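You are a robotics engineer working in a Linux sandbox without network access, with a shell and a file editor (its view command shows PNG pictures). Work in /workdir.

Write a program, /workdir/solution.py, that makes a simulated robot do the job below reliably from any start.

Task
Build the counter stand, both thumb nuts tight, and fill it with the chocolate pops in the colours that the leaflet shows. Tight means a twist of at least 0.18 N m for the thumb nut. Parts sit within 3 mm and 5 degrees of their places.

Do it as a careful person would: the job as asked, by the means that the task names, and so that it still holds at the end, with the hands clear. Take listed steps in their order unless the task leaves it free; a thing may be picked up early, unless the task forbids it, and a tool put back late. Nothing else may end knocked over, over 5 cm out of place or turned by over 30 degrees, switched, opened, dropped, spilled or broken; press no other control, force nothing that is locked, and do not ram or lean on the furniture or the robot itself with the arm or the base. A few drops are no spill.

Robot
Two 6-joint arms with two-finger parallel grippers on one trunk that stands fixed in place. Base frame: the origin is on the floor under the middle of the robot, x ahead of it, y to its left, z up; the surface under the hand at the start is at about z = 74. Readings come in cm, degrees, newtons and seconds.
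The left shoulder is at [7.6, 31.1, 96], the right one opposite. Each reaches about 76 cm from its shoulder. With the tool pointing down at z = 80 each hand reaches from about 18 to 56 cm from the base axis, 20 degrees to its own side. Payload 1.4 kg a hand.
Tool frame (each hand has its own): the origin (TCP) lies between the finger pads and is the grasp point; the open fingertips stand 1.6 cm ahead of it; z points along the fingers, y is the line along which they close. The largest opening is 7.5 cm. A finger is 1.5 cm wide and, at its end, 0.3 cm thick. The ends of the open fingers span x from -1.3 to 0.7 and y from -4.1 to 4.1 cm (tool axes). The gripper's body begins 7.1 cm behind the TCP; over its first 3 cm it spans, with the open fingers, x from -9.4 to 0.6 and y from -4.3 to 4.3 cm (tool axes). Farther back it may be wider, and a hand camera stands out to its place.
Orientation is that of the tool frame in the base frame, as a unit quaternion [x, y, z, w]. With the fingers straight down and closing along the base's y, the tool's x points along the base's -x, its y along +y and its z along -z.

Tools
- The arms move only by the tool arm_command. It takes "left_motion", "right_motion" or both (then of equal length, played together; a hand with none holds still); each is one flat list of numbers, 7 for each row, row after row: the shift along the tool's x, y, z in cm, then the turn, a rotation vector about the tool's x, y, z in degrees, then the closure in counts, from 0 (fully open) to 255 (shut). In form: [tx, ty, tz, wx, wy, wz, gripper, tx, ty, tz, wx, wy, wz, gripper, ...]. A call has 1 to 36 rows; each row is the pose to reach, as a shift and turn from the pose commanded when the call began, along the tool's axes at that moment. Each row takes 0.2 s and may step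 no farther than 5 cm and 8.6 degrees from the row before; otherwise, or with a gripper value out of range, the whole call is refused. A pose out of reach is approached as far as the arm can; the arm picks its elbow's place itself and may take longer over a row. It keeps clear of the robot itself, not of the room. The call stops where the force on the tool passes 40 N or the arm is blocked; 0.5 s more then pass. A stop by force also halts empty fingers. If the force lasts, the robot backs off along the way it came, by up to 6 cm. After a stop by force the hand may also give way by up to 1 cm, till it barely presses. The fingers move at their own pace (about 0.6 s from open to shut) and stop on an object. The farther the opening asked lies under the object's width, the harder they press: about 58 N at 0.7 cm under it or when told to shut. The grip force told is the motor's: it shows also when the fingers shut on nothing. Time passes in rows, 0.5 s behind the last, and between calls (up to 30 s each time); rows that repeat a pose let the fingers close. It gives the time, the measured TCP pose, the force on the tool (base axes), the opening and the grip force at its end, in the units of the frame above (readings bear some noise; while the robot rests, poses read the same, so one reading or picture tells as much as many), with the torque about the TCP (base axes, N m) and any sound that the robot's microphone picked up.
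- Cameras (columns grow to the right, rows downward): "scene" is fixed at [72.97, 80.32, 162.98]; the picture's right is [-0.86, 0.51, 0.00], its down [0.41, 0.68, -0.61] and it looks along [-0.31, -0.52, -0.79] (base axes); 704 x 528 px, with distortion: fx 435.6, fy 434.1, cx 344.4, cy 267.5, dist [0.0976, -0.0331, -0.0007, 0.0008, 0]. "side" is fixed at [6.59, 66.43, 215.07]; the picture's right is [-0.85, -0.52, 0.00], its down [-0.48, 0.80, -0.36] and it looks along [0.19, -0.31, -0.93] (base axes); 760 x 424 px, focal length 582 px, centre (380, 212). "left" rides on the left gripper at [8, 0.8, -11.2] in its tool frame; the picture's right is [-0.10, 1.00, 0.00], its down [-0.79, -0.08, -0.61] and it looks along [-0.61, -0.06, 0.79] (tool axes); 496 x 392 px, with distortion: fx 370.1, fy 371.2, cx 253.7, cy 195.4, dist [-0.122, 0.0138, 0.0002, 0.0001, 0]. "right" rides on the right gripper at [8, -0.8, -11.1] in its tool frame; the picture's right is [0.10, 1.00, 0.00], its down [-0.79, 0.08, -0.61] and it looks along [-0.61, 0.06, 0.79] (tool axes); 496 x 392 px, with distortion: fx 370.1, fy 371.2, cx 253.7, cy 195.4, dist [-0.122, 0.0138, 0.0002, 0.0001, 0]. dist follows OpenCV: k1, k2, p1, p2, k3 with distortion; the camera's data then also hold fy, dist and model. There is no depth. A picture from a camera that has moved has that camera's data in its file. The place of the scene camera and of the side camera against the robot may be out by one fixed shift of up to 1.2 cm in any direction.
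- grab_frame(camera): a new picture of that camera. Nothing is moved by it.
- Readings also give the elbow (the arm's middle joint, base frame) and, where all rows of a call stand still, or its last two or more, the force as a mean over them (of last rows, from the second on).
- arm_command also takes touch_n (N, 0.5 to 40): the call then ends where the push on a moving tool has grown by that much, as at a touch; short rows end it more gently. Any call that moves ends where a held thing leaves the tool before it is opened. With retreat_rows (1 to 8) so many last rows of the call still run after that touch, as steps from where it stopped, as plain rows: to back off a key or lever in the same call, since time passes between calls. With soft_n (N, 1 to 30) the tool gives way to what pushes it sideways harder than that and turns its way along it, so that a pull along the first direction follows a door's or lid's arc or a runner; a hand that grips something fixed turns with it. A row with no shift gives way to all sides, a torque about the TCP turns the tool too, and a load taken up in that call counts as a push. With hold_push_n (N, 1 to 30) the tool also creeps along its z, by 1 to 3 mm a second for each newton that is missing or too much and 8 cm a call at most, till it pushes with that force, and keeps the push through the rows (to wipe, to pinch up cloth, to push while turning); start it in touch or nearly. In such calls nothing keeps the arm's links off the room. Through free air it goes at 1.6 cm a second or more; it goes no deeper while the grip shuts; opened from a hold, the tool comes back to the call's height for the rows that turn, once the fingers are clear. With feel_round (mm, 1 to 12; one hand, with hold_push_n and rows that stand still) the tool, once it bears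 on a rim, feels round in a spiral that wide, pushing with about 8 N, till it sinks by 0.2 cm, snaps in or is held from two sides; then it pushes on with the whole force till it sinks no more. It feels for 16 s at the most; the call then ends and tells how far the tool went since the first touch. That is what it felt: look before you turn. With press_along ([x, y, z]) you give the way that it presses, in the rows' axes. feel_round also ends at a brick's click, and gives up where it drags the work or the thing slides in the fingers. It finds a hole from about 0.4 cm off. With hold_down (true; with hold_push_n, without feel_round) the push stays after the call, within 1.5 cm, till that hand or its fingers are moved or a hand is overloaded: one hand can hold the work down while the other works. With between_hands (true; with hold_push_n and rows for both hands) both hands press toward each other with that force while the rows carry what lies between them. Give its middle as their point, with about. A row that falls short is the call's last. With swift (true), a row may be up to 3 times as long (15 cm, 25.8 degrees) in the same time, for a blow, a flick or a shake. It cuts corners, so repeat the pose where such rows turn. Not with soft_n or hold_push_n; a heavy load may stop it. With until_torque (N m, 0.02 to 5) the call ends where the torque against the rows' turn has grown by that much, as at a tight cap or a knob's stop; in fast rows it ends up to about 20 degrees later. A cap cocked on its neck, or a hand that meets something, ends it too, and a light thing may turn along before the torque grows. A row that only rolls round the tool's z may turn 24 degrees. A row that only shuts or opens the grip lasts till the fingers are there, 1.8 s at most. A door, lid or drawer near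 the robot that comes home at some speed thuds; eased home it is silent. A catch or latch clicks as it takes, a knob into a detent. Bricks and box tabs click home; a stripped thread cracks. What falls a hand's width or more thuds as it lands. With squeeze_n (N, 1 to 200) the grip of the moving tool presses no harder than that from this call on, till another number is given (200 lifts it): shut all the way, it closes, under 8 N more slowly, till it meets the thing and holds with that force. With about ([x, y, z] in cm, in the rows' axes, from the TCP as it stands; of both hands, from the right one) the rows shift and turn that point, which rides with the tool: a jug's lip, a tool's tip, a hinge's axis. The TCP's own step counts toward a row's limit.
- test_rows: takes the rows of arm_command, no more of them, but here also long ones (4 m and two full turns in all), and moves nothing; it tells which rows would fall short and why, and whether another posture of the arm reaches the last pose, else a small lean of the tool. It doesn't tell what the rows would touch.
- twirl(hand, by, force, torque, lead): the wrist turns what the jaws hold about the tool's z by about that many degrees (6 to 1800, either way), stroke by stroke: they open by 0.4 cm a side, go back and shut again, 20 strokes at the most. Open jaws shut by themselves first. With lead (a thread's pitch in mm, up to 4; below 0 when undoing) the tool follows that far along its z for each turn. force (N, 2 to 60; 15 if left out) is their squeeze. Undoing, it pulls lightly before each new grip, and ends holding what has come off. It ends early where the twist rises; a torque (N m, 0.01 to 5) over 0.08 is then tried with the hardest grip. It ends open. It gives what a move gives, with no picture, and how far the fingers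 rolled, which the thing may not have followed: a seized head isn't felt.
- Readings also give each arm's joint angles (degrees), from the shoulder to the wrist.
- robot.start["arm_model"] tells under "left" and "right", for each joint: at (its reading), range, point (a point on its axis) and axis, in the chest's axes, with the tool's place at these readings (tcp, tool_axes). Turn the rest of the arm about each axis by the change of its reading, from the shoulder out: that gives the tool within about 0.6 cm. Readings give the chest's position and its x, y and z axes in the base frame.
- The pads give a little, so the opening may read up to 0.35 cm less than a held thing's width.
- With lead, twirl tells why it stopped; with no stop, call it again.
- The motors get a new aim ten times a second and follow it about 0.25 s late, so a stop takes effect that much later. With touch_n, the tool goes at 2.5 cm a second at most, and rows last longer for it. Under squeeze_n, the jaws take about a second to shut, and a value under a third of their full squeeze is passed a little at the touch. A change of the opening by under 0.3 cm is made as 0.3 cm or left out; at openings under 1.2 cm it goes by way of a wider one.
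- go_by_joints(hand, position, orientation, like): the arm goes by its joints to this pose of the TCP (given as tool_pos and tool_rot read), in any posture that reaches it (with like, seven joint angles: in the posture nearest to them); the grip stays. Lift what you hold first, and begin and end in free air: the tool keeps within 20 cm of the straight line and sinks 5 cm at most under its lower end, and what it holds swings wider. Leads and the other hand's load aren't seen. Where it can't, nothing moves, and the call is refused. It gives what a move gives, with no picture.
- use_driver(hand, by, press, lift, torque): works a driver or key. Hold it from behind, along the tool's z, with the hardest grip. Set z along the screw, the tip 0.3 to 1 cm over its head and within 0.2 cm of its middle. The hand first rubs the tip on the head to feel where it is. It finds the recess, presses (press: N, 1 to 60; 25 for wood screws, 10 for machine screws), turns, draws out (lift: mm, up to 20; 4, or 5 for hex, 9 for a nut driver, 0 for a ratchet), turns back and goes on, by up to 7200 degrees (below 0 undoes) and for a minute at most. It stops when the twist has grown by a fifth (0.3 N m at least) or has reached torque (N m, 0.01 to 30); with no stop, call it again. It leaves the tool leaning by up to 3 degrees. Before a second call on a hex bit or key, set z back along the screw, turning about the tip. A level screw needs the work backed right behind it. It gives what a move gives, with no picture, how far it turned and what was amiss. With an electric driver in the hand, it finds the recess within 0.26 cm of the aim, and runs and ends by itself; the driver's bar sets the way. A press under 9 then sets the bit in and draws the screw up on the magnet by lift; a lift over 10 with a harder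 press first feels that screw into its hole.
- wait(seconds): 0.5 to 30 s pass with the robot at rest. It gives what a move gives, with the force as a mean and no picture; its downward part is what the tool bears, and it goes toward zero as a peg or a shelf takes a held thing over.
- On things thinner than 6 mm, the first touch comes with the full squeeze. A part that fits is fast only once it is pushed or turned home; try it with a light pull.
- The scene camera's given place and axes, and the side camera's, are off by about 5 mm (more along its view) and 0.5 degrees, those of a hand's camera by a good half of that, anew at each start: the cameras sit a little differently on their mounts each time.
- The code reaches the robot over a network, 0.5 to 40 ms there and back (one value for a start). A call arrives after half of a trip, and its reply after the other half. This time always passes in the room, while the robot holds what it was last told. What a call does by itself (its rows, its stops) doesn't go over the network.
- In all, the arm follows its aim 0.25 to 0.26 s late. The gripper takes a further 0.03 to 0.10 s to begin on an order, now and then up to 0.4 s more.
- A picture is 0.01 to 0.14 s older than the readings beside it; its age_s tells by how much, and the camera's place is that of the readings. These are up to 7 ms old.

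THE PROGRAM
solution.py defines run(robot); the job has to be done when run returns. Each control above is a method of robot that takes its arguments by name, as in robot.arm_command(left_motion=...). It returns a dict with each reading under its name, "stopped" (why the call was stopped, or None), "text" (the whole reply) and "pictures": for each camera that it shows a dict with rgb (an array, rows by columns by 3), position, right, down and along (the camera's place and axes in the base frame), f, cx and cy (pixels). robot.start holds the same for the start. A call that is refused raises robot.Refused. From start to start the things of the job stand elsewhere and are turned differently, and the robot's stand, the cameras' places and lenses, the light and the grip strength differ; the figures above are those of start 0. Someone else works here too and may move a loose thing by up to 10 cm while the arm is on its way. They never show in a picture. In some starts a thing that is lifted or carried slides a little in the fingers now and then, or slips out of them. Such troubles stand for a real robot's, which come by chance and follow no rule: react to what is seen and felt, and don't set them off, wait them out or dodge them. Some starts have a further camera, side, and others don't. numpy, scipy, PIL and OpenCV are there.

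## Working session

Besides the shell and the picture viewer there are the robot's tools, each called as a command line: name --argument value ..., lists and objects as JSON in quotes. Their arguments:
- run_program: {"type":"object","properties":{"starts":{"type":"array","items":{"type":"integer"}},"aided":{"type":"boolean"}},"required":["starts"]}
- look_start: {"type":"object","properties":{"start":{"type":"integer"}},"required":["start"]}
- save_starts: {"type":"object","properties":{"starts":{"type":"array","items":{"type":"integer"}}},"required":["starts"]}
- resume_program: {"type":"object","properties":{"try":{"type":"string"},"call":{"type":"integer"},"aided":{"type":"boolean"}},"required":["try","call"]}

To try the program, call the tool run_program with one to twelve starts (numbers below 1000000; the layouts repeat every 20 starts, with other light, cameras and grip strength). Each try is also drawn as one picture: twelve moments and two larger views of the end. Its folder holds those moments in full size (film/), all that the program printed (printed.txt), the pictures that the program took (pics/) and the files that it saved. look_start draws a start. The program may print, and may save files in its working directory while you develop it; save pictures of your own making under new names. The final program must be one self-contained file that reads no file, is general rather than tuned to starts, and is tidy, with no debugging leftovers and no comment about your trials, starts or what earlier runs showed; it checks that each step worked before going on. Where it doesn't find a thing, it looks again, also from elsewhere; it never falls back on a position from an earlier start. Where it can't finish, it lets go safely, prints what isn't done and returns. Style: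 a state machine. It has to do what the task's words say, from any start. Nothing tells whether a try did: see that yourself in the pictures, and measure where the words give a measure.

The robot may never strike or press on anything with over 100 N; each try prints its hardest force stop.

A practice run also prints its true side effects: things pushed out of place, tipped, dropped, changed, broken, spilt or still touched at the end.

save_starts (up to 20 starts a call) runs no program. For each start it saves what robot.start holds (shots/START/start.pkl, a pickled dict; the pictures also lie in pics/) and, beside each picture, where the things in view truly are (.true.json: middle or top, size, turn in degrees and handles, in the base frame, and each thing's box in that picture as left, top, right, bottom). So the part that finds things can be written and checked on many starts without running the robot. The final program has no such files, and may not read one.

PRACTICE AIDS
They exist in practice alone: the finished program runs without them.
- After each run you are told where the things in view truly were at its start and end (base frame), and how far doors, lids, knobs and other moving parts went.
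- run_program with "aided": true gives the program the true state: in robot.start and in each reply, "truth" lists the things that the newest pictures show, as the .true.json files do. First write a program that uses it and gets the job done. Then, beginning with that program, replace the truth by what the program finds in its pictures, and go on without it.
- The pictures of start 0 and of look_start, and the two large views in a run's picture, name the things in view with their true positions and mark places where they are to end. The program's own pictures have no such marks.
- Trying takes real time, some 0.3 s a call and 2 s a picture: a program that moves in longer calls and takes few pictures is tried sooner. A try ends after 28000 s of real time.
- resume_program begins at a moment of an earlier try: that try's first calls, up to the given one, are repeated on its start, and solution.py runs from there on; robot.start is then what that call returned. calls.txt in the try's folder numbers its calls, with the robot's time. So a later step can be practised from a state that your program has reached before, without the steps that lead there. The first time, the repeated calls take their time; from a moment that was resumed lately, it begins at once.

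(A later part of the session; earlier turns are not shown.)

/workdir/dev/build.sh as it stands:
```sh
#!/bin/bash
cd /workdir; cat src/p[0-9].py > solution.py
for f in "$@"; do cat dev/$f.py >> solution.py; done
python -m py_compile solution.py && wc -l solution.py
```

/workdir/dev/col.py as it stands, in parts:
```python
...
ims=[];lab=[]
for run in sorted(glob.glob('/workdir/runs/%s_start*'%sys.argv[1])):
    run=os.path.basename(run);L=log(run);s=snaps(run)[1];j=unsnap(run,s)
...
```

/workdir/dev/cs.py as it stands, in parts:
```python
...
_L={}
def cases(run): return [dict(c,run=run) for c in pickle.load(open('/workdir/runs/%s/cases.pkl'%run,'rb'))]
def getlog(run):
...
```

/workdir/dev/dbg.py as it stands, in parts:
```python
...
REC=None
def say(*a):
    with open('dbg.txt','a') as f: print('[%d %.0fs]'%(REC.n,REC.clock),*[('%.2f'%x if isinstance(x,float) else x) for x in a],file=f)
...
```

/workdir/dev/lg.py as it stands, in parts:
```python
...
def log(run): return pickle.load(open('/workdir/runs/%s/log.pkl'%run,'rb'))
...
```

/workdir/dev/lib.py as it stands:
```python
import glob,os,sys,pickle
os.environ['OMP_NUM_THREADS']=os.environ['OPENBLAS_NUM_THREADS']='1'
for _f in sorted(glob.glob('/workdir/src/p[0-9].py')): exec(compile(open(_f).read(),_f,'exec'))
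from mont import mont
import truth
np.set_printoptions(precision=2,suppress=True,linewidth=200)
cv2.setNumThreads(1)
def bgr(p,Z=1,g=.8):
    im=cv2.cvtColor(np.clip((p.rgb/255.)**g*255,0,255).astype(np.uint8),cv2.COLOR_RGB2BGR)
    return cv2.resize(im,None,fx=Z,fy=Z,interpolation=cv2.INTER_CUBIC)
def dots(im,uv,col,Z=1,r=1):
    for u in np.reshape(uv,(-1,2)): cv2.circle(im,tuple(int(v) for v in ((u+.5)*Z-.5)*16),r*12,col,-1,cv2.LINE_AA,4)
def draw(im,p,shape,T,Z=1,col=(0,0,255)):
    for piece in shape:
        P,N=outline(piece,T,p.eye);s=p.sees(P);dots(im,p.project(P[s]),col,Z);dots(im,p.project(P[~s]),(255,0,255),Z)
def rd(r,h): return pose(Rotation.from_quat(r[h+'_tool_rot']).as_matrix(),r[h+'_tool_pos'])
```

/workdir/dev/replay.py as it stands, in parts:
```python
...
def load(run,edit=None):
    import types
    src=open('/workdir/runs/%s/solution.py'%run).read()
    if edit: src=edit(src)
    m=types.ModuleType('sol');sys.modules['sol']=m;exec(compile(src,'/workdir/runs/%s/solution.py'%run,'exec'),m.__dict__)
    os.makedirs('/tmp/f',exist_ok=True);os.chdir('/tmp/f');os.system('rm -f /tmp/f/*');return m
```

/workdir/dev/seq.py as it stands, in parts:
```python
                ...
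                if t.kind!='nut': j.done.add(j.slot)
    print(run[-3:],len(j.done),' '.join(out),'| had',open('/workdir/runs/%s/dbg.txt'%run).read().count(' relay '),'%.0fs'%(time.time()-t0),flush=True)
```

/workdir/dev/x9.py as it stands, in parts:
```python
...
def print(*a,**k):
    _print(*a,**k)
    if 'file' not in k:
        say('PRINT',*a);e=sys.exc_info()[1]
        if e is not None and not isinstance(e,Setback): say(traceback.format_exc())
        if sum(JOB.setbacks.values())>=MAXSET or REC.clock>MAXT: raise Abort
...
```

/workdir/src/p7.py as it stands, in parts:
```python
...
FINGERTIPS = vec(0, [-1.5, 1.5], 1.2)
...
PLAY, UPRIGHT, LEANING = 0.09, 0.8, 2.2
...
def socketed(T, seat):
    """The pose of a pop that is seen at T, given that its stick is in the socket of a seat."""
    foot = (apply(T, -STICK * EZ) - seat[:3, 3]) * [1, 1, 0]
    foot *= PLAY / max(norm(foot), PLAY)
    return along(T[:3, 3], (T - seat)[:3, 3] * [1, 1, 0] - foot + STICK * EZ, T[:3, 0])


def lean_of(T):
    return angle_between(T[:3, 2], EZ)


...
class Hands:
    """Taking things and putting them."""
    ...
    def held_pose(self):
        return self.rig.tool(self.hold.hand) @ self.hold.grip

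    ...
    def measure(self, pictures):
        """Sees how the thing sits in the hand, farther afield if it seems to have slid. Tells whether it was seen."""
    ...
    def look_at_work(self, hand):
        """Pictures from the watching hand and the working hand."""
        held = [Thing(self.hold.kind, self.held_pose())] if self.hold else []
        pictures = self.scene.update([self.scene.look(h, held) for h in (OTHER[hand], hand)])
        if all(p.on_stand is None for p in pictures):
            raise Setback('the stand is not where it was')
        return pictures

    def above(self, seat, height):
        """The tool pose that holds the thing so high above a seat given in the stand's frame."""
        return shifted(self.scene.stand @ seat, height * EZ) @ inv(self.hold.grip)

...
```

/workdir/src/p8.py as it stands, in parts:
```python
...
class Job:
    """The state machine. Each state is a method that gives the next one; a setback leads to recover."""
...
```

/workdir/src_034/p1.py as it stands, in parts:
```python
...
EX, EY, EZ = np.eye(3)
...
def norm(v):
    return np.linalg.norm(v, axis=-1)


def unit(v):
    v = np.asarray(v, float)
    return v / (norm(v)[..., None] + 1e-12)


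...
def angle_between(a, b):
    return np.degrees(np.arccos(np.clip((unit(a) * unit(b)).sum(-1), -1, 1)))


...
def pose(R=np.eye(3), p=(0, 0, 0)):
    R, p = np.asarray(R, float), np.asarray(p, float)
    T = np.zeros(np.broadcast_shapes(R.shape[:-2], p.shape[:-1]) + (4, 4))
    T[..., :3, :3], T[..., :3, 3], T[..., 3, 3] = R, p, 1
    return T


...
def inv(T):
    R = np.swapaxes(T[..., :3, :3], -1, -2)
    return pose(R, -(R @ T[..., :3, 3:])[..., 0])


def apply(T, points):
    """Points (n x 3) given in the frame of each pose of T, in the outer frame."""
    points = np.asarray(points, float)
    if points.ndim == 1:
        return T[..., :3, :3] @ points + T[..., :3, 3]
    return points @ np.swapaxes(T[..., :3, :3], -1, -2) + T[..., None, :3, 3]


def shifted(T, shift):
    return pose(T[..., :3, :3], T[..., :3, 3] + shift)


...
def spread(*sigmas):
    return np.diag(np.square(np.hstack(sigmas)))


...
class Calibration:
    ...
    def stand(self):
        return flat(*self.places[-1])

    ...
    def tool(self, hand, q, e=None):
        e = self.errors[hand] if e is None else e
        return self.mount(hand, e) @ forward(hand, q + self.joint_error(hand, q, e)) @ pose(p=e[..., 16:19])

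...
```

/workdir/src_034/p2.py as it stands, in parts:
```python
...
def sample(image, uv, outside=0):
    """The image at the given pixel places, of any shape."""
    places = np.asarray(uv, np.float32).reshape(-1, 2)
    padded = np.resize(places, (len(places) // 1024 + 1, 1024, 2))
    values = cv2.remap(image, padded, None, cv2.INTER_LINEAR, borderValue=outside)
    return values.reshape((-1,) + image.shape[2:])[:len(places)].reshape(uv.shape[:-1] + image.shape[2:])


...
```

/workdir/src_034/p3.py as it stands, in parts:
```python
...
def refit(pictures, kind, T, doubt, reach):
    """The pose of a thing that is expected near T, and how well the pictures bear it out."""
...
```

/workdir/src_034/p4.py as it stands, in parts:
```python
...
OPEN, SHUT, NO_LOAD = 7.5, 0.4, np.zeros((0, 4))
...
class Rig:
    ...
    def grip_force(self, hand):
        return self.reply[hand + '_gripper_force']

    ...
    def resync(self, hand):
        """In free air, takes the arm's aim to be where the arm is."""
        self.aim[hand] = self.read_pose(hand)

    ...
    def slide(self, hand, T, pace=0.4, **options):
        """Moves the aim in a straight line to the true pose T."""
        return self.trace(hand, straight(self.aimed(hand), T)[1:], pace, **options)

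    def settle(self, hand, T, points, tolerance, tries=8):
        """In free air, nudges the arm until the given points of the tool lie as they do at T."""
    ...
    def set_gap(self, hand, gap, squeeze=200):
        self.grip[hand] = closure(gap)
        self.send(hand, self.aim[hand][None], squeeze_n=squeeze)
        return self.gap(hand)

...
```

```bash
cd /workdir/runs; for r in 036_start*; do echo == $r; grep "XOPEN\|XOUT\|PRINT [^N]\|XEND\|STATE check\|Traceb" $r/dbg.txt | sed 's/STATE check.*/CHECK/' | cut -c1-170 | awk '/XOPEN/{printf "%s",$0;next} /XOUT/{sub(/^.*XOUT/," OUT");print;next} {print}' | sed 's/XOPEN w 3.00//; s/  */ /g'; done
```

```text
== 036_start402
[168 251s] gap 4.60 yt 16 zt 31 lean 0.3 ball [0.05 0.01 0.06] pad [0.1 0.1 0.4] arm [-0.07 0.01 -0.14] true 0 3 OUT 3 calls 11 all []
[222 324s] gap 4.60 yt -8 zt 31 lean 0.2 ball [ 0. -0.1 0.05] pad [ 0.1 -0. 0.7] arm [-0.09 0.14 -0.17] true 0 0 OUT 0 calls 7 all [3]
[286 405s] gap 4.60 yt -14 zt 34 lean 0.4 ball [-0.04 0. 0.18] pad [-0.1 0. 0.6] arm [-0.17 0.03 -0.22] true 1 1 OUT 1 calls 12 all [4, 6]
[344 468s] gap 4.60 yt 35 zt 54 lean 0.2 ball [-0.08 0.01 0.22] pad [-0.1 0. 0.9] arm [ 0.01 -0.05 0.15] true 0 0 OUT 1 calls 20 all [6, 6, 4]
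[348 471s] CHECK
[375 514s] gap 4.60 yt -0 zt 20 lean 0.1 ball [-0.03 -0.07 0.36] pad [ 0.1 -0.1 0.4] arm [ 0.08 -0.01 0.07] true 0 0 OUT 3 calls 9 all [3, 6, 5, 1]
[396 538s] gap 4.60 yt 2 zt 18 lean 0.6 ball [-0.02 0.08 0.17] pad [-0. -0. 0.8] arm [ 0.01 -0.01 0. ] true 2 2 OUT 2 calls 8 all [4, 2, 5, 1]
[417 562s] gap 4.60 yt 5 zt 17 lean 0.5 ball [-0.02 -0.01 0.2 ] pad [-0.3 -0. 0.4] arm [ 0.02 -0.02 -0.01] true 0 0 OUT 0 calls 8 all [4, 6, 0, 1]
[418 564s] CHECK
[428 590s] XEND [4, 6, 5, 1]
== 036_start406
[135 194s] gap 4.60 yt -10 zt 42 lean 0.5 ball [-0.02 -0.11 0.1 ] pad [0.1 0.1 0.2] arm [ 0. 0.12 -0.03] true 1 0 OUT 0 calls 6 all []
[183 262s] gap 4.60 yt -35 zt 49 lean 0.2 ball [ 0.01 -0.03 0.12] pad [ 0.1 -0. 0.6] arm [-0.02 0.01 -0.06] true 1 1 OUT 1 calls 6 all [0]
[264 386s] gap 4.60 yt -6 zt 31 lean 0.1 ball [ 0.01 -0.1 0.03] pad [0. 0. 0.8] arm [ 0.01 -0.01 -0.04] true 0 4 OUT 0 calls 11 all [0, 6]
[348 500s] gap 4.12 yt -20 zt 33 lean 0.5 ball [-0.02 0.03 0.09] pad [ 0.1 -0. 0.5] arm [-0. -0. -0.01] true 1 1 OUT 1 calls 14 all [0, 6, 5]
[352 503s] CHECK
[378 537s] gap 4.60 yt -5 zt 8 lean 0.5 ball [-0.07 -0.09 0.17] pad [-0. -0. 0.6] arm [0. 0.01 0.09] true 1 1 OUT 1 calls 6 all [0, 1, 5, 0]
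[394 559s] gap 4.60 yt -4 zt 7 lean 0.5 ball [-0.05 -0.01 0.25] pad [-0.1 0. 0.1] arm [-0. 0. 0.03] true 1 1 OUT 1 calls 6 all [0, 6, 1, 0]
[395 561s] CHECK
[405 580s] XEND [0, 6, 5, 0]
== 036_start411
[145 248s] gap 4.60 yt 3 zt 59 lean 0.5 ball [-0.02 -0.01 0.13] pad [-0.3 -0. 0.7] arm [-0.37 0.08 -0.35] true 0 0 OUT 0 calls 6 all []
[200 319s] gap 4.60 yt -9 zt 42 lean 0.7 ball [0.01 0.16 0.12] pad [-0. -0. 0.4] arm [-0.01 -0.01 -0.07] true 1 1 OUT 1 calls 13 all [3]
[239 370s] gap 4.33 yt -20 zt 51 lean 0.7 ball [-0.01 -0.02 0.05] pad [-0.4 -0. 0.8] arm [-0.07 0.01 -0.07] true 0 0 OUT 0 calls 6 all [4, 6]
[247 381s] PRINT pick: the white lies otherwise than planned for
[288 434s] gap 4.60 yt -41 zt 71 lean 0.7 ball [-0.03 0.05 0.05] pad [-0.1 0. 1.2] arm [0.03 0.03 0.03] true 1 1 OUT 1 calls 11 all [4, 6, 6]
[292 438s] CHECK
[315 480s] gap 4.60 yt -5 zt 11 lean 0.5 ball [-0.15 -0.05 0.34] pad [0.1 0. 0.6] arm [-0.01 0.01 -0.01] true 1 1 OUT 4 calls 6 all [4, 6, 6, 6]
[333 513s] gap 4.60 yt 5 zt 6 lean 0.2 ball [-0.04 -0. 0.23] pad [0.1 0.1 0.8] arm [ 0.01 -0.03 -0. ] true 0 0 OUT 0 calls 7 all [4, 0, 6, 6]
[366 546s] gap 4.60 yt -0 zt 16 lean 0.7 ball [-0.01 0.03 0.06] pad [-0.1 0.1 0.6] arm [ 0.08 -0.04 0.07] true 1 1 OUT 1 calls 23 all [5, 6, 1, 6]
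[388 575s] gap 4.60 yt -1 zt 8 lean 0.0 ball [-0.02 0.05 0.11] pad [-0.2 0. 0.4] arm [ 0.09 -0.01 0.07] true 1 1 OUT 1 calls 8 all [6, 6, 6, 1]
[389 577s] CHECK
[399 604s] XEND [6, 6, 6, 5]
== 036_start412
[143 228s] gap 4.60 yt 11 zt 32 lean 0.4 ball [-0.05 0.02 0.28] pad [ 0.2 -0. 0.4] arm [-0.01 -0. 0.01] true 0 0 OUT 0 calls 9 all []
[244 344s] gap 4.60 yt 15 zt 40 lean 0.5 ball [-0.02 -0.02 0.21] pad [0.2 0. 0.4] arm [ 0.17 0.03 -0.05] true 1 1 OUT 0 calls 29 all [0]
[296 412s] gap 4.20 yt -28 zt 69 lean 0.8 ball [-0.07 0.01 0.12] pad [-0.1 0. 1. ] arm [-0.14 -0.2 -0.43] true 0 0 OUT 0 calls 7 all [0, 0]
[377 519s] gap 4.60 yt -24 zt 40 lean 0.5 ball [0.01 0.02 0.08] pad [-0.5 -0. 0.9] arm [ 0.03 0.07 -0.08] true 1 1 OUT 1 calls 10 all [0, 6, 6]
[381 522s] CHECK
[422 572s] gap 4.60 yt -3 zt 12 lean 0.6 ball [-0.1 -0.1 0.36] pad [-0.1 -0. 0.4] arm [ 0.06 -0.06 -0.01] true 1 1 OUT 1 calls 22 all [0, 1, 6, 0]
[445 598s] gap 4.60 yt -1 zt 14 lean 0.4 ball [-0.08 0.05 0.32] pad [ 0. -0.1 0.5] arm [0.04 0.05 0.12] true 0 0 OUT 5 calls 13 all [0, 6, 5, 0]
[446 600s] CHECK
[456 622s] XEND [0, 6, 5, 0]
== 036_start415
[161 244s] gap 4.60 yt 18 zt 19 lean 0.1 ball [ 0. -0.01 0.1 ] pad [0. 0. 0.8] arm [-0.52 0.11 -1.06] true 0 6 OUT 0 calls 20 all []
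[211 307s] gap 4.60 yt 16 zt 16 lean 0.3 ball [ 0.02 -0.01 0.1 ] pad [-0.4 -0. 1.2] arm [-0.04 -0.04 -0.03] true 0 0 OUT 0 calls 6 all [6]
[259 372s] gap 4.60 yt -33 zt 65 lean 0.1 ball [-0.01 0.03 0.18] pad [-0.2 0. 0.9] arm [ 0.04 -0.08 -0.03] true 0 0 OUT 0 calls 12 all [6, 5]
[316 452s] gap 4.60 yt 4 zt 30 lean 0.4 ball [-0.06 -0.13 0.12] pad [-0.2 0.1 1.2] arm [ 0.17 0.17 -0.32] true 1 1 OUT 1 calls 7 all [6, 5, 6]
[320 456s] CHECK
[346 494s] gap 4.60 yt 5 zt 12 lean 0.4 ball [ 0.01 -0.03 0.3 ] pad [-0.2 0.1 0.1] arm [ 0.11 0.04 -0.07] true 0 0 OUT 2 calls 8 all [2, 5, 6, 5]
[366 526s] gap 4.60 yt -1 zt 17 lean 0.4 ball [-0.11 0.07 0.33] pad [ 0. -0. 0.8] arm [-0.01 0. 0. ] true 1 1 OUT 1 calls 7 all [3, 1, 6, 5]
[387 553s] gap 4.60 yt -4 zt 16 lean 0.6 ball [-0. -0. 0.25] pad [-0.1 -0.1 0.3] arm [-0.01 0.03 0.05] true 1 1 OUT 1 calls 6 all [3, 5, 1, 5]
[406 575s] gap 4.60 yt -1 zt 10 lean 0.4 ball [-0.06 -0.05 0.27] pad [-0.1 -0. 0.5] arm [ 0.01 -0.03 0. ] true 0 0 OUT 3 calls 8 all [5, 5, 6, 3]
[407 577s] CHECK
[418 603s] XEND [5, 5, 6, 3]
== 036_start418
[150 224s] gap 4.60 yt 16 zt 43 lean 0.6 ball [ 0.01 -0.01 0.11] pad [ 0.2 -0. 0.4] arm [-0. -0.08 -0.13] true 0 0 OUT 0 calls 12 all []
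[204 300s] gap 4.60 yt -18 zt 49 lean 0.2 ball [0.02 0.05 0.12] pad [ 0.1 -0. 0.8] arm [-0.04 0.01 -0.13] true 0 0 OUT 0 calls 10 all [6]
[261 381s] gap 4.60 yt -19 zt 35 lean 0.6 ball [-0.01 0.03 0.1 ] pad [ 0. -0. 0.8] arm [-0.09 0.05 -0.12] true 0 0 OUT 0 calls 6 all [6, 1]
[269 394s] PRINT pick: the white lies otherwise than planned for
[349 504s] gap 4.60 yt -10 zt 31 lean 0.3 ball [0.07 0.05 0.17] pad [-0.1 0. 0.7] arm [-0.09 0.06 -0.05] true 1 1 OUT 1 calls 10 all [6, 1, 0]
[353 507s] CHECK
[378 546s] gap 4.60 yt 2 zt 16 lean 0.4 ball [-0.06 -0.04 0.22] pad [0.1 0. 0.5] arm [ 0.03 0.01 -0.01] true 0 0 OUT 0 calls 7 all [0, 1, 0, 1]
[379 548s] CHECK
[389 570s] XEND [6, 1, 0, 1]
```

```bash
cd /workdir/dev; cat > up.py <<'E'
from lg import *
import re,os
for run in sorted(glob.glob('/workdir/runs/%s_start*'%sys.argv[1])):
    run=os.path.basename(run);L=log(run);C=pickle.load(open('/workdir/runs/%s/cases.pkl'%run,'rb'));print('==',run[-3:])
    D=[l for l in open('/workdir/runs/%s/dbg.txt'%run) if 'XOPEN' in l]
    for l in D:
        n=int(l[1:].split()[0]);c=[c for c in C if c['n']<n][-1];P=c['result'][0][:3,3]-2.95*EZ
        def at(i,P):
            T=[t for t in L[i][2].get('truth') or [] if 'pop' in t['name'] and norm(np.subtract(t['centre'],P))<2.6]
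            return T[0] if T else None
        t0=next(filter(None,(at(i,P) for i in range(n-1,n-6,-1))),None)
        if not t0: print(n,'?');continue
        P=np.array(t0['centre']);s=[];hand=[k for k in L[n][1] if 'motion' in k][0].split('_')[0];T=c['tool'][hand];y=unit(T[:3,1]*[1,1,0]);f=np.cross(EZ,y);f*=np.sign(f@T[:3,2]);fall=''
        for i in range(n-1,min(n+60,len(L))):
            t=at(i,P)
            if t and (not s or s[-1][1]!=t['tilt']):
                s.append((i-n,t['tilt']))
                if not fall and t['tilt']>=3: d=np.subtract(t['centre'],P);fall='y %.1f f %.1f'%(d@y,d@f)
        print(re.sub(' +',' ',l.split('true')[0].replace('XOPEN w 3.00','')),'|',' '.join('%d:%d'%x for x in s[:5]),'|',fall)
E
python up.py 036
```

```text
== 402
[168 251s] gap 4.60 yt 16 zt 31 lean 0.3 ball [0.05 0.01 0.06] pad [0.1 0.1 0.4] arm [-0.07 0.01 -0.14]  | -1:0 0:3 | y 0.2 f 0.0
[222 324s] gap 4.60 yt -8 zt 31 lean 0.2 ball [ 0. -0.1 0.05] pad [ 0.1 -0. 0.7] arm [-0.09 0.14 -0.17]  | -1:0 0:2 1:6 | y 0.3 f -0.1
[286 405s] gap 4.60 yt -14 zt 34 lean 0.4 ball [-0.04 0. 0.18] pad [-0.1 0. 0.6] arm [-0.17 0.03 -0.22]  | -1:1 0:5 1:3 46:4 | y -0.4 f -0.0
[344 468s] gap 4.60 yt 35 zt 54 lean 0.2 ball [-0.08 0.01 0.22] pad [-0.1 0. 0.9] arm [ 0.01 -0.05 0.15]  | -1:0 0:1 | 
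[375 514s] gap 4.60 yt -0 zt 20 lean 0.1 ball [-0.03 -0.07 0.36] pad [ 0.1 -0.1 0.4] arm [ 0.08 -0.01 0.07]  | -1:0 0:3 15:4 | y 0.2 f 0.1
[396 538s] gap 4.60 yt 2 zt 18 lean 0.6 ball [-0.02 0.08 0.17] pad [-0. -0. 0.8] arm [ 0.01 -0.01 0. ]  | -1:2 0:6 | y -0.0 f -0.3
[417 562s] gap 4.60 yt 5 zt 17 lean 0.5 ball [-0.02 -0.01 0.2 ] pad [-0.3 -0. 0.4] arm [ 0.02 -0.02 -0.01]  | -1:0 0:5 | y 0.2 f -0.2
== 406
[135 194s] gap 4.60 yt -10 zt 42 lean 0.5 ball [-0.02 -0.11 0.1 ] pad [0.1 0.1 0.2] arm [ 0. 0.12 -0.03]  | -1:1 0:0 | 
[183 262s] gap 4.60 yt -35 zt 49 lean 0.2 ball [ 0.01 -0.03 0.12] pad [ 0.1 -0. 0.6] arm [-0.02 0.01 -0.06]  | -1:1 0:4 1:5 | y -0.3 f 0.2
[264 386s] gap 4.60 yt -6 zt 31 lean 0.1 ball [ 0.01 -0.1 0.03] pad [0. 0. 0.8] arm [ 0.01 -0.01 -0.04]  | -1:0 0:4 1:5 | y -0.1 f 0.3
[348 500s] gap 4.12 yt -20 zt 33 lean 0.5 ball [-0.02 0.03 0.09] pad [ 0.1 -0. 0.5] arm [-0. -0. -0.01]  | -1:1 0:0 | 
[378 537s] gap 4.60 yt -5 zt 8 lean 0.5 ball [-0.07 -0.09 0.17] pad [-0. -0. 0.6] arm [0. 0.01 0.09]  | -1:1 0:6 | y -0.4 f -0.0
[394 559s] gap 4.60 yt -4 zt 7 lean 0.5 ball [-0.05 -0.01 0.25] pad [-0.1 0. 0.1] arm [-0. 0. 0.03]  | -1:1 0:5 | y -0.3 f 0.2
== 411
[145 248s] gap 4.60 yt 3 zt 59 lean 0.5 ball [-0.02 -0.01 0.13] pad [-0.3 -0. 0.7] arm [-0.37 0.08 -0.35]  | -1:0 0:3 | y 0.0 f 0.2
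[200 319s] gap 4.60 yt -9 zt 42 lean 0.7 ball [0.01 0.16 0.12] pad [-0. -0. 0.4] arm [-0.01 -0.01 -0.07]  | -1:1 0:5 35:6 | y -0.1 f -0.2
[239 370s] gap 4.33 yt -20 zt 51 lean 0.7 ball [-0.01 -0.02 0.05] pad [-0.4 -0. 0.8] arm [-0.07 0.01 -0.07]  | -1:0 0:6 | y -0.1 f 0.4
[288 434s] gap 4.60 yt -41 zt 71 lean 0.7 ball [-0.03 0.05 0.05] pad [-0.1 0. 1.2] arm [0.03 0.03 0.03]  | -1:1 0:5 20:6 | y -0.1 f -0.3
[315 480s] gap 4.60 yt -5 zt 11 lean 0.5 ball [-0.15 -0.05 0.34] pad [0.1 0. 0.6] arm [-0.01 0.01 -0.01]  | -1:1 0:4 27:5 | y -0.2 f -0.1
[333 513s] gap 4.60 yt 5 zt 6 lean 0.2 ball [-0.04 -0. 0.23] pad [0.1 0.1 0.8] arm [ 0.01 -0.03 -0. ]  | -1:0 0:6 | y 0.3 f 0.1
[366 546s] gap 4.60 yt -0 zt 16 lean 0.7 ball [-0.01 0.03 0.06] pad [-0.1 0.1 0.6] arm [ 0.08 -0.04 0.07]  | -1:1 0:6 | y -0.0 f -0.3
[388 575s] gap 4.60 yt -1 zt 8 lean 0.0 ball [-0.02 0.05 0.11] pad [-0.2 0. 0.4] arm [ 0.09 -0.01 0.07]  | -1:1 0:5 | y -0.2 f 0.4
== 412
[143 228s] gap 4.60 yt 11 zt 32 lean 0.4 ball [-0.05 0.02 0.28] pad [ 0.2 -0. 0.4] arm [-0.01 -0. 0.01]  | -1:0 | 
[244 344s] gap 4.60 yt 15 zt 40 lean 0.5 ball [-0.02 -0.02 0.21] pad [0.2 0. 0.4] arm [ 0.17 0.03 -0.05]  | -1:1 0:0 53:6 | y 0.4 f 0.3
[296 412s] gap 4.20 yt -28 zt 69 lean 0.8 ball [-0.07 0.01 0.12] pad [-0.1 0. 1. ] arm [-0.14 -0.2 -0.43]  | -1:0 1:6 | y -0.4 f 0.3
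[377 519s] gap 4.60 yt -24 zt 40 lean 0.5 ball [0.01 0.02 0.08] pad [-0.5 -0. 0.9] arm [ 0.03 0.07 -0.08]  | -1:1 20:0 | 
[422 572s] gap 4.60 yt -3 zt 12 lean 0.6 ball [-0.1 -0.1 0.36] pad [-0.1 -0. 0.4] arm [ 0.06 -0.06 -0.01]  | -1:1 0:6 | y -0.2 f -0.3
[445 598s] gap 4.60 yt -1 zt 14 lean 0.4 ball [-0.08 0.05 0.32] pad [ 0. -0.1 0.5] arm [0.04 0.05 0.12]  | -1:0 0:5 | y -0.3 f 0.2
== 415
[161 244s] gap 4.60 yt 18 zt 19 lean 0.1 ball [ 0. -0.01 0.1 ] pad [0. 0. 0.8] arm [-0.52 0.11 -1.06]  | -1:0 0:6 1:7 7:6 | y -0.3 f -0.3
[211 307s] gap 4.60 yt 16 zt 16 lean 0.3 ball [ 0.02 -0.01 0.1 ] pad [-0.4 -0. 1.2] arm [-0.04 -0.04 -0.03]  | -1:0 0:3 1:4 34:5 | y -0.2 f 0.0
[259 372s] gap 4.60 yt -33 zt 65 lean 0.1 ball [-0.01 0.03 0.18] pad [-0.2 0. 0.9] arm [ 0.04 -0.08 -0.03]  | -1:0 0:6 | y -0.5 f -0.2
[316 452s] gap 4.60 yt 4 zt 30 lean 0.4 ball [-0.06 -0.13 0.12] pad [-0.2 0.1 1.2] arm [ 0.17 0.17 -0.32]  | -1:1 0:5 | y 0.3 f 0.1
[346 494s] gap 4.60 yt 5 zt 12 lean 0.4 ball [ 0.01 -0.03 0.3 ] pad [-0.2 0.1 0.1] arm [ 0.11 0.04 -0.07]  | -1:0 0:2 20:3 50:4 54:5 | y 0.2 f 0.1
[366 526s] gap 4.60 yt -1 zt 17 lean 0.4 ball [-0.11 0.07 0.33] pad [ 0. -0. 0.8] arm [-0.01 0. 0. ]  | -1:1 0:5 | y 0.0 f -0.4
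[387 553s] gap 4.60 yt -4 zt 16 lean 0.6 ball [-0. -0. 0.25] pad [-0.1 -0.1 0.3] arm [-0.01 0.03 0.05]  | -1:1 0:6 | y -0.4 f 0.2
[406 575s] gap 4.60 yt -1 zt 10 lean 0.4 ball [-0.06 -0.05 0.27] pad [-0.1 -0. 0.5] arm [ 0.01 -0.03 0. ]  | -1:0 0:3 | y 0.2 f 0.2
== 418
[150 224s] gap 4.60 yt 16 zt 43 lean 0.6 ball [ 0.01 -0.01 0.11] pad [ 0.2 -0. 0.4] arm [-0. -0.08 -0.13]  | -1:0 0:4 1:5 47:6 | y 0.1 f 0.3
[204 300s] gap 4.60 yt -18 zt 49 lean 0.2 ball [0.02 0.05 0.12] pad [ 0.1 -0. 0.8] arm [-0.04 0.01 -0.13]  | -1:0 0:1 | 
[261 381s] gap 4.60 yt -19 zt 35 lean 0.6 ball [-0.01 0.03 0.1 ] pad [ 0. -0. 0.8] arm [-0.09 0.05 -0.12]  | -1:0 | 
[349 504s] gap 4.60 yt -10 zt 31 lean 0.3 ball [0.07 0.05 0.17] pad [-0.1 0. 0.7] arm [-0.09 0.06 -0.05]  | -1:1 | 
[378 546s] gap 4.60 yt 2 zt 16 lean 0.4 ball [-0.06 -0.04 0.22] pad [0.1 0. 0.5] arm [ 0.03 0.01 -0.01]  | -1:0 0:6 | y 0.3 f 0.1
```

```bash
cd /workdir; cat > dev/x16.py <<'E'
MAXT=9000
import random
def now_true(P):
    T=[t for t in REC.log[-1][2].get('truth') or [] if 'pop' in t['name'] and norm(np.subtract(t['centre'],P-2.95*EZ))<3]
    return (T[0]['tilt'],T[0]['centre']) if T else (-1,None)
def stand_up(H,seat):
    rig,scene,hold,hand=H.rig,H.scene,H.hold,H.hold.hand;rnd=random.Random(int(scene.stand[0,3]*1000)+REC.n)
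    cells=[(a,b,c) for a in(5,1) for b in(0.2,-0.1) for c in(0,1)];order=rnd.sample(cells,8)+rnd.sample(cells,4)
    if not hold.by_ball: order=order[:1]
    for count,(squeeze,height,cage) in enumerate(order):
        REC.mark=n0=REC.n
        for attempt in range(3):
            T=socketed(H.held_pose(),scene.stand@seat)
            if attempt and lean_of(T)<UPRIGHT: break
            hold.grip=inv(rig.tool(hand))@T
            if not attempt: rig.resync(hand);rig.slide(hand,H.above(seat,.45),.2)
            rig.settle(hand,H.above(seat,height),hold.grip[None,:3,3],.07,5)
            H.measure(H.look_at_work(hand))
        T=socketed(H.held_pose(),scene.stand@seat);t0=rig.tool(hand);P=T[:3,3]
        rig.resync(hand);g=rig.set_gap(hand,0,squeeze);F=rig.grip_force(hand);t1=rig.tool(hand);a=now_true(P)
        if cage: g2=rig.set_gap(hand,g+.3,squeeze);b=now_true(P)
        else: g2=0;b=(-1,None)
        rig.set_gap(hand,hold.width+1.3,squeeze);c=now_true(P);t2=rig.tool(hand)
        seen,merit=refit(H.look_at_work(hand),hold.kind,T,spread([4]*3,[.4,.4,.15]),18);seen=socketed(seen,scene.stand@seat);d=(seen-T)[:3,3]
        y=unit(t0[:3,1]*[1,1,0]);f=np.cross(y,EZ)
        say('XF',repr(dict(sq=squeeze,h=height,cage=cage,yt=round(float(np.degrees(np.arcsin(t0[2,1])))),zt=round(float(angle_between(t0[:3,2],-EZ))),lean=round(float(lean_of(T)),1),ball=(T-scene.stand@seat)[:3,3].round(2).tolist(),
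            pad=hold.grip[:3,3].round(1).tolist(),F=F,g=g,g2=g2,arm1=(t1-t0)[:3,3].round(2).tolist(),arm2=(t2-t1)[:3,3].round(2).tolist(),true=[a[0],b[0],c[0]],after=round(float(lean_of(seen)),1),dy=round(float(d@y),2),df=round(float(d@f),2),dz=round(float(d[2]),2),calls=REC.n-n0,count=count,hand=hand)))
        if count==len(order)-1: break
        rig.settle(hand,shifted(t2,seen[:3,3]-apply(t2,.7*EZ)),FINGERTIPS,.2,1)
        hold.gap=rig.set_gap(hand,0,5);hold.grip=inv(rig.tool(hand))@seen;hold.grip[1,3]=0
    H.hold,rig.load[hand]=None,NO_LOAD
    rig.slide(hand,rig.tool(hand)@pose(p=-3.4*EZ),.2)
Hands.stand_up=stand_up
_f=Job.survey
def _survey(j):
    r=_f(j);j.slots=[s for s in j.slots if s.x<0][:2];j.awkward=[];return r
Job.survey=_survey;Job.check=lambda j:j.finish
E
dev/build.sh dbg x9 x16; cd dev; python dry.py 3 2>&1 | tail -5; grep -c XF /tmp/dry3/dbg.txt; grep "Traceb" -A12 /tmp/dry3/dbg.txt | head -20
```

```text
2832 solution.py
The stand is built and filled.
3 robot s 223 cpu 8
24
```

```bash
cd /workdir; ls dev | head -80; ls runs | tail -5; cat dev/x16.py; wc -l solution.py dev/solution_034.py
```

```text
a1.py
a2.py
a3.py
a4.py
a5.py
a6.py
a7.py
a8.py
a9.py
build.sh
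c1.py
c2.py
c3.py
c4.py
cal.pkl
cam0.py
col.py
cs.py
dbg.py
dry.py
e1.py
e2.py
ed.py
end.py
end034.txt
err1.py
err2.py
ev.py
fake.py
fit0.py
geo1.py
geo2.py
grip1.py
grip2.py
kin.py
l1.py
l2.py
l3.py
l4.py
l5.py
l6.py
l7.py
l8.py
lg.py
lib.py
lint.py
m1.py
m10.py
m2.py
m3.py
m4.py
m5.py
m6.py
m7.py
m8.py
m9.py
mem.py
mkw.py
mont.py
pl.py
plat.py
replay.py
rp.py
seq.py
sh.py
show.py
smoke.py
solution_.py
solution_034.py
sv.py
t1.py
t2.py
t3.py
t4.py
t5.py
t6.py
tmp.py
tmp2.py
top.py
truth.py
036_start406
036_start411
036_start412
036_start415
036_start418
MAXT=9000
import random
def now_true(P):
    T=[t for t in REC.log[-1][2].get('truth') or [] if 'pop' in t['name'] and norm(np.subtract(t['centre'],P-2.95*EZ))<3]
    return (T[0]['tilt'],T[0]['centre']) if T else (-1,None)
def stand_up(H,seat):
    rig,scene,hold,hand=H.rig,H.scene,H.hold,H.hold.hand;rnd=random.Random(int(scene.stand[0,3]*1000)+REC.n)
    cells=[(a,b,c) for a in(5,1) for b in(0.2,-0.1) for c in(0,1)];order=rnd.sample(cells,8)+rnd.sample(cells,4)
    if not hold.by_ball: order=order[:1]
    for count,(squeeze,height,cage) in enumerate(order):
        REC.mark=n0=REC.n
        for attempt in range(3):
            T=socketed(H.held_pose(),scene.stand@seat)
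            if attempt and lean_of(T)<UPRIGHT: break
            hold.grip=inv(rig.tool(hand))@T
            if not attempt: rig.resync(hand);rig.slide(hand,H.above(seat,.45),.2)
            rig.settle(hand,H.above(seat,height),hold.grip[None,:3,3],.07,5)
            H.measure(H.look_at_work(hand))
        T=socketed(H.held_pose(),scene.stand@seat);t0=rig.tool(hand);P=T[:3,3]
        rig.resync(hand);g=rig.set_gap(hand,0,squeeze);F=rig.grip_force(hand);t1=rig.tool(hand);a=now_true(P)
        if cage: g2=rig.set_gap(hand,g+.3,squeeze);b=now_true(P)
        else: g2=0;b=(-1,None)
        rig.set_gap(hand,hold.width+1.3,squeeze);c=now_true(P);t2=rig.tool(hand)
        seen,merit=refit(H.look_at_work(hand),hold.kind,T,spread([4]*3,[.4,.4,.15]),18);seen=socketed(seen,scene.stand@seat);d=(seen-T)[:3,3]
        y=unit(t0[:3,1]*[1,1,0]);f=np.cross(y,EZ)
        say('XF',repr(dict(sq=squeeze,h=height,cage=cage,yt=round(float(np.degrees(np.arcsin(t0[2,1])))),zt=round(float(angle_between(t0[:3,2],-EZ))),lean=round(float(lean_of(T)),1),ball=(T-scene.stand@seat)[:3,3].round(2).tolist(),
            pad=hold.grip[:3,3].round(1).tolist(),F=F,g=g,g2=g2,arm1=(t1-t0)[:3,3].round(2).tolist(),arm2=(t2-t1)[:3,3].round(2).tolist(),true=[a[0],b[0],c[0]],after=round(float(lean_of(seen)),1),dy=round(float(d@y),2),df=round(float(d@f),2),dz=round(float(d[2]),2),calls=REC.n-n0,count=count,hand=hand)))
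        if count==len(order)-1: break
        rig.settle(hand,shifted(t2,seen[:3,3]-apply(t2,.7*EZ)),FINGERTIPS,.2,1)
        hold.gap=rig.set_gap(hand,0,5);hold.grip=inv(rig.tool(hand))@seen;hold.grip[1,3]=0
    H.hold,rig.load[hand]=None,NO_LOAD
    rig.slide(hand,rig.tool(hand)@pose(p=-3.4*EZ),.2)
Hands.stand_up=stand_up
_f=Job.survey
def _survey(j):
    r=_f(j);j.slots=[s for s in j.slots if s.x<0][:2];j.awkward=[];return r
Job.survey=_survey;Job.check=lambda j:j.finish
  2832 solution.py
  2585 dev/solution_034.py
  5417 total
```

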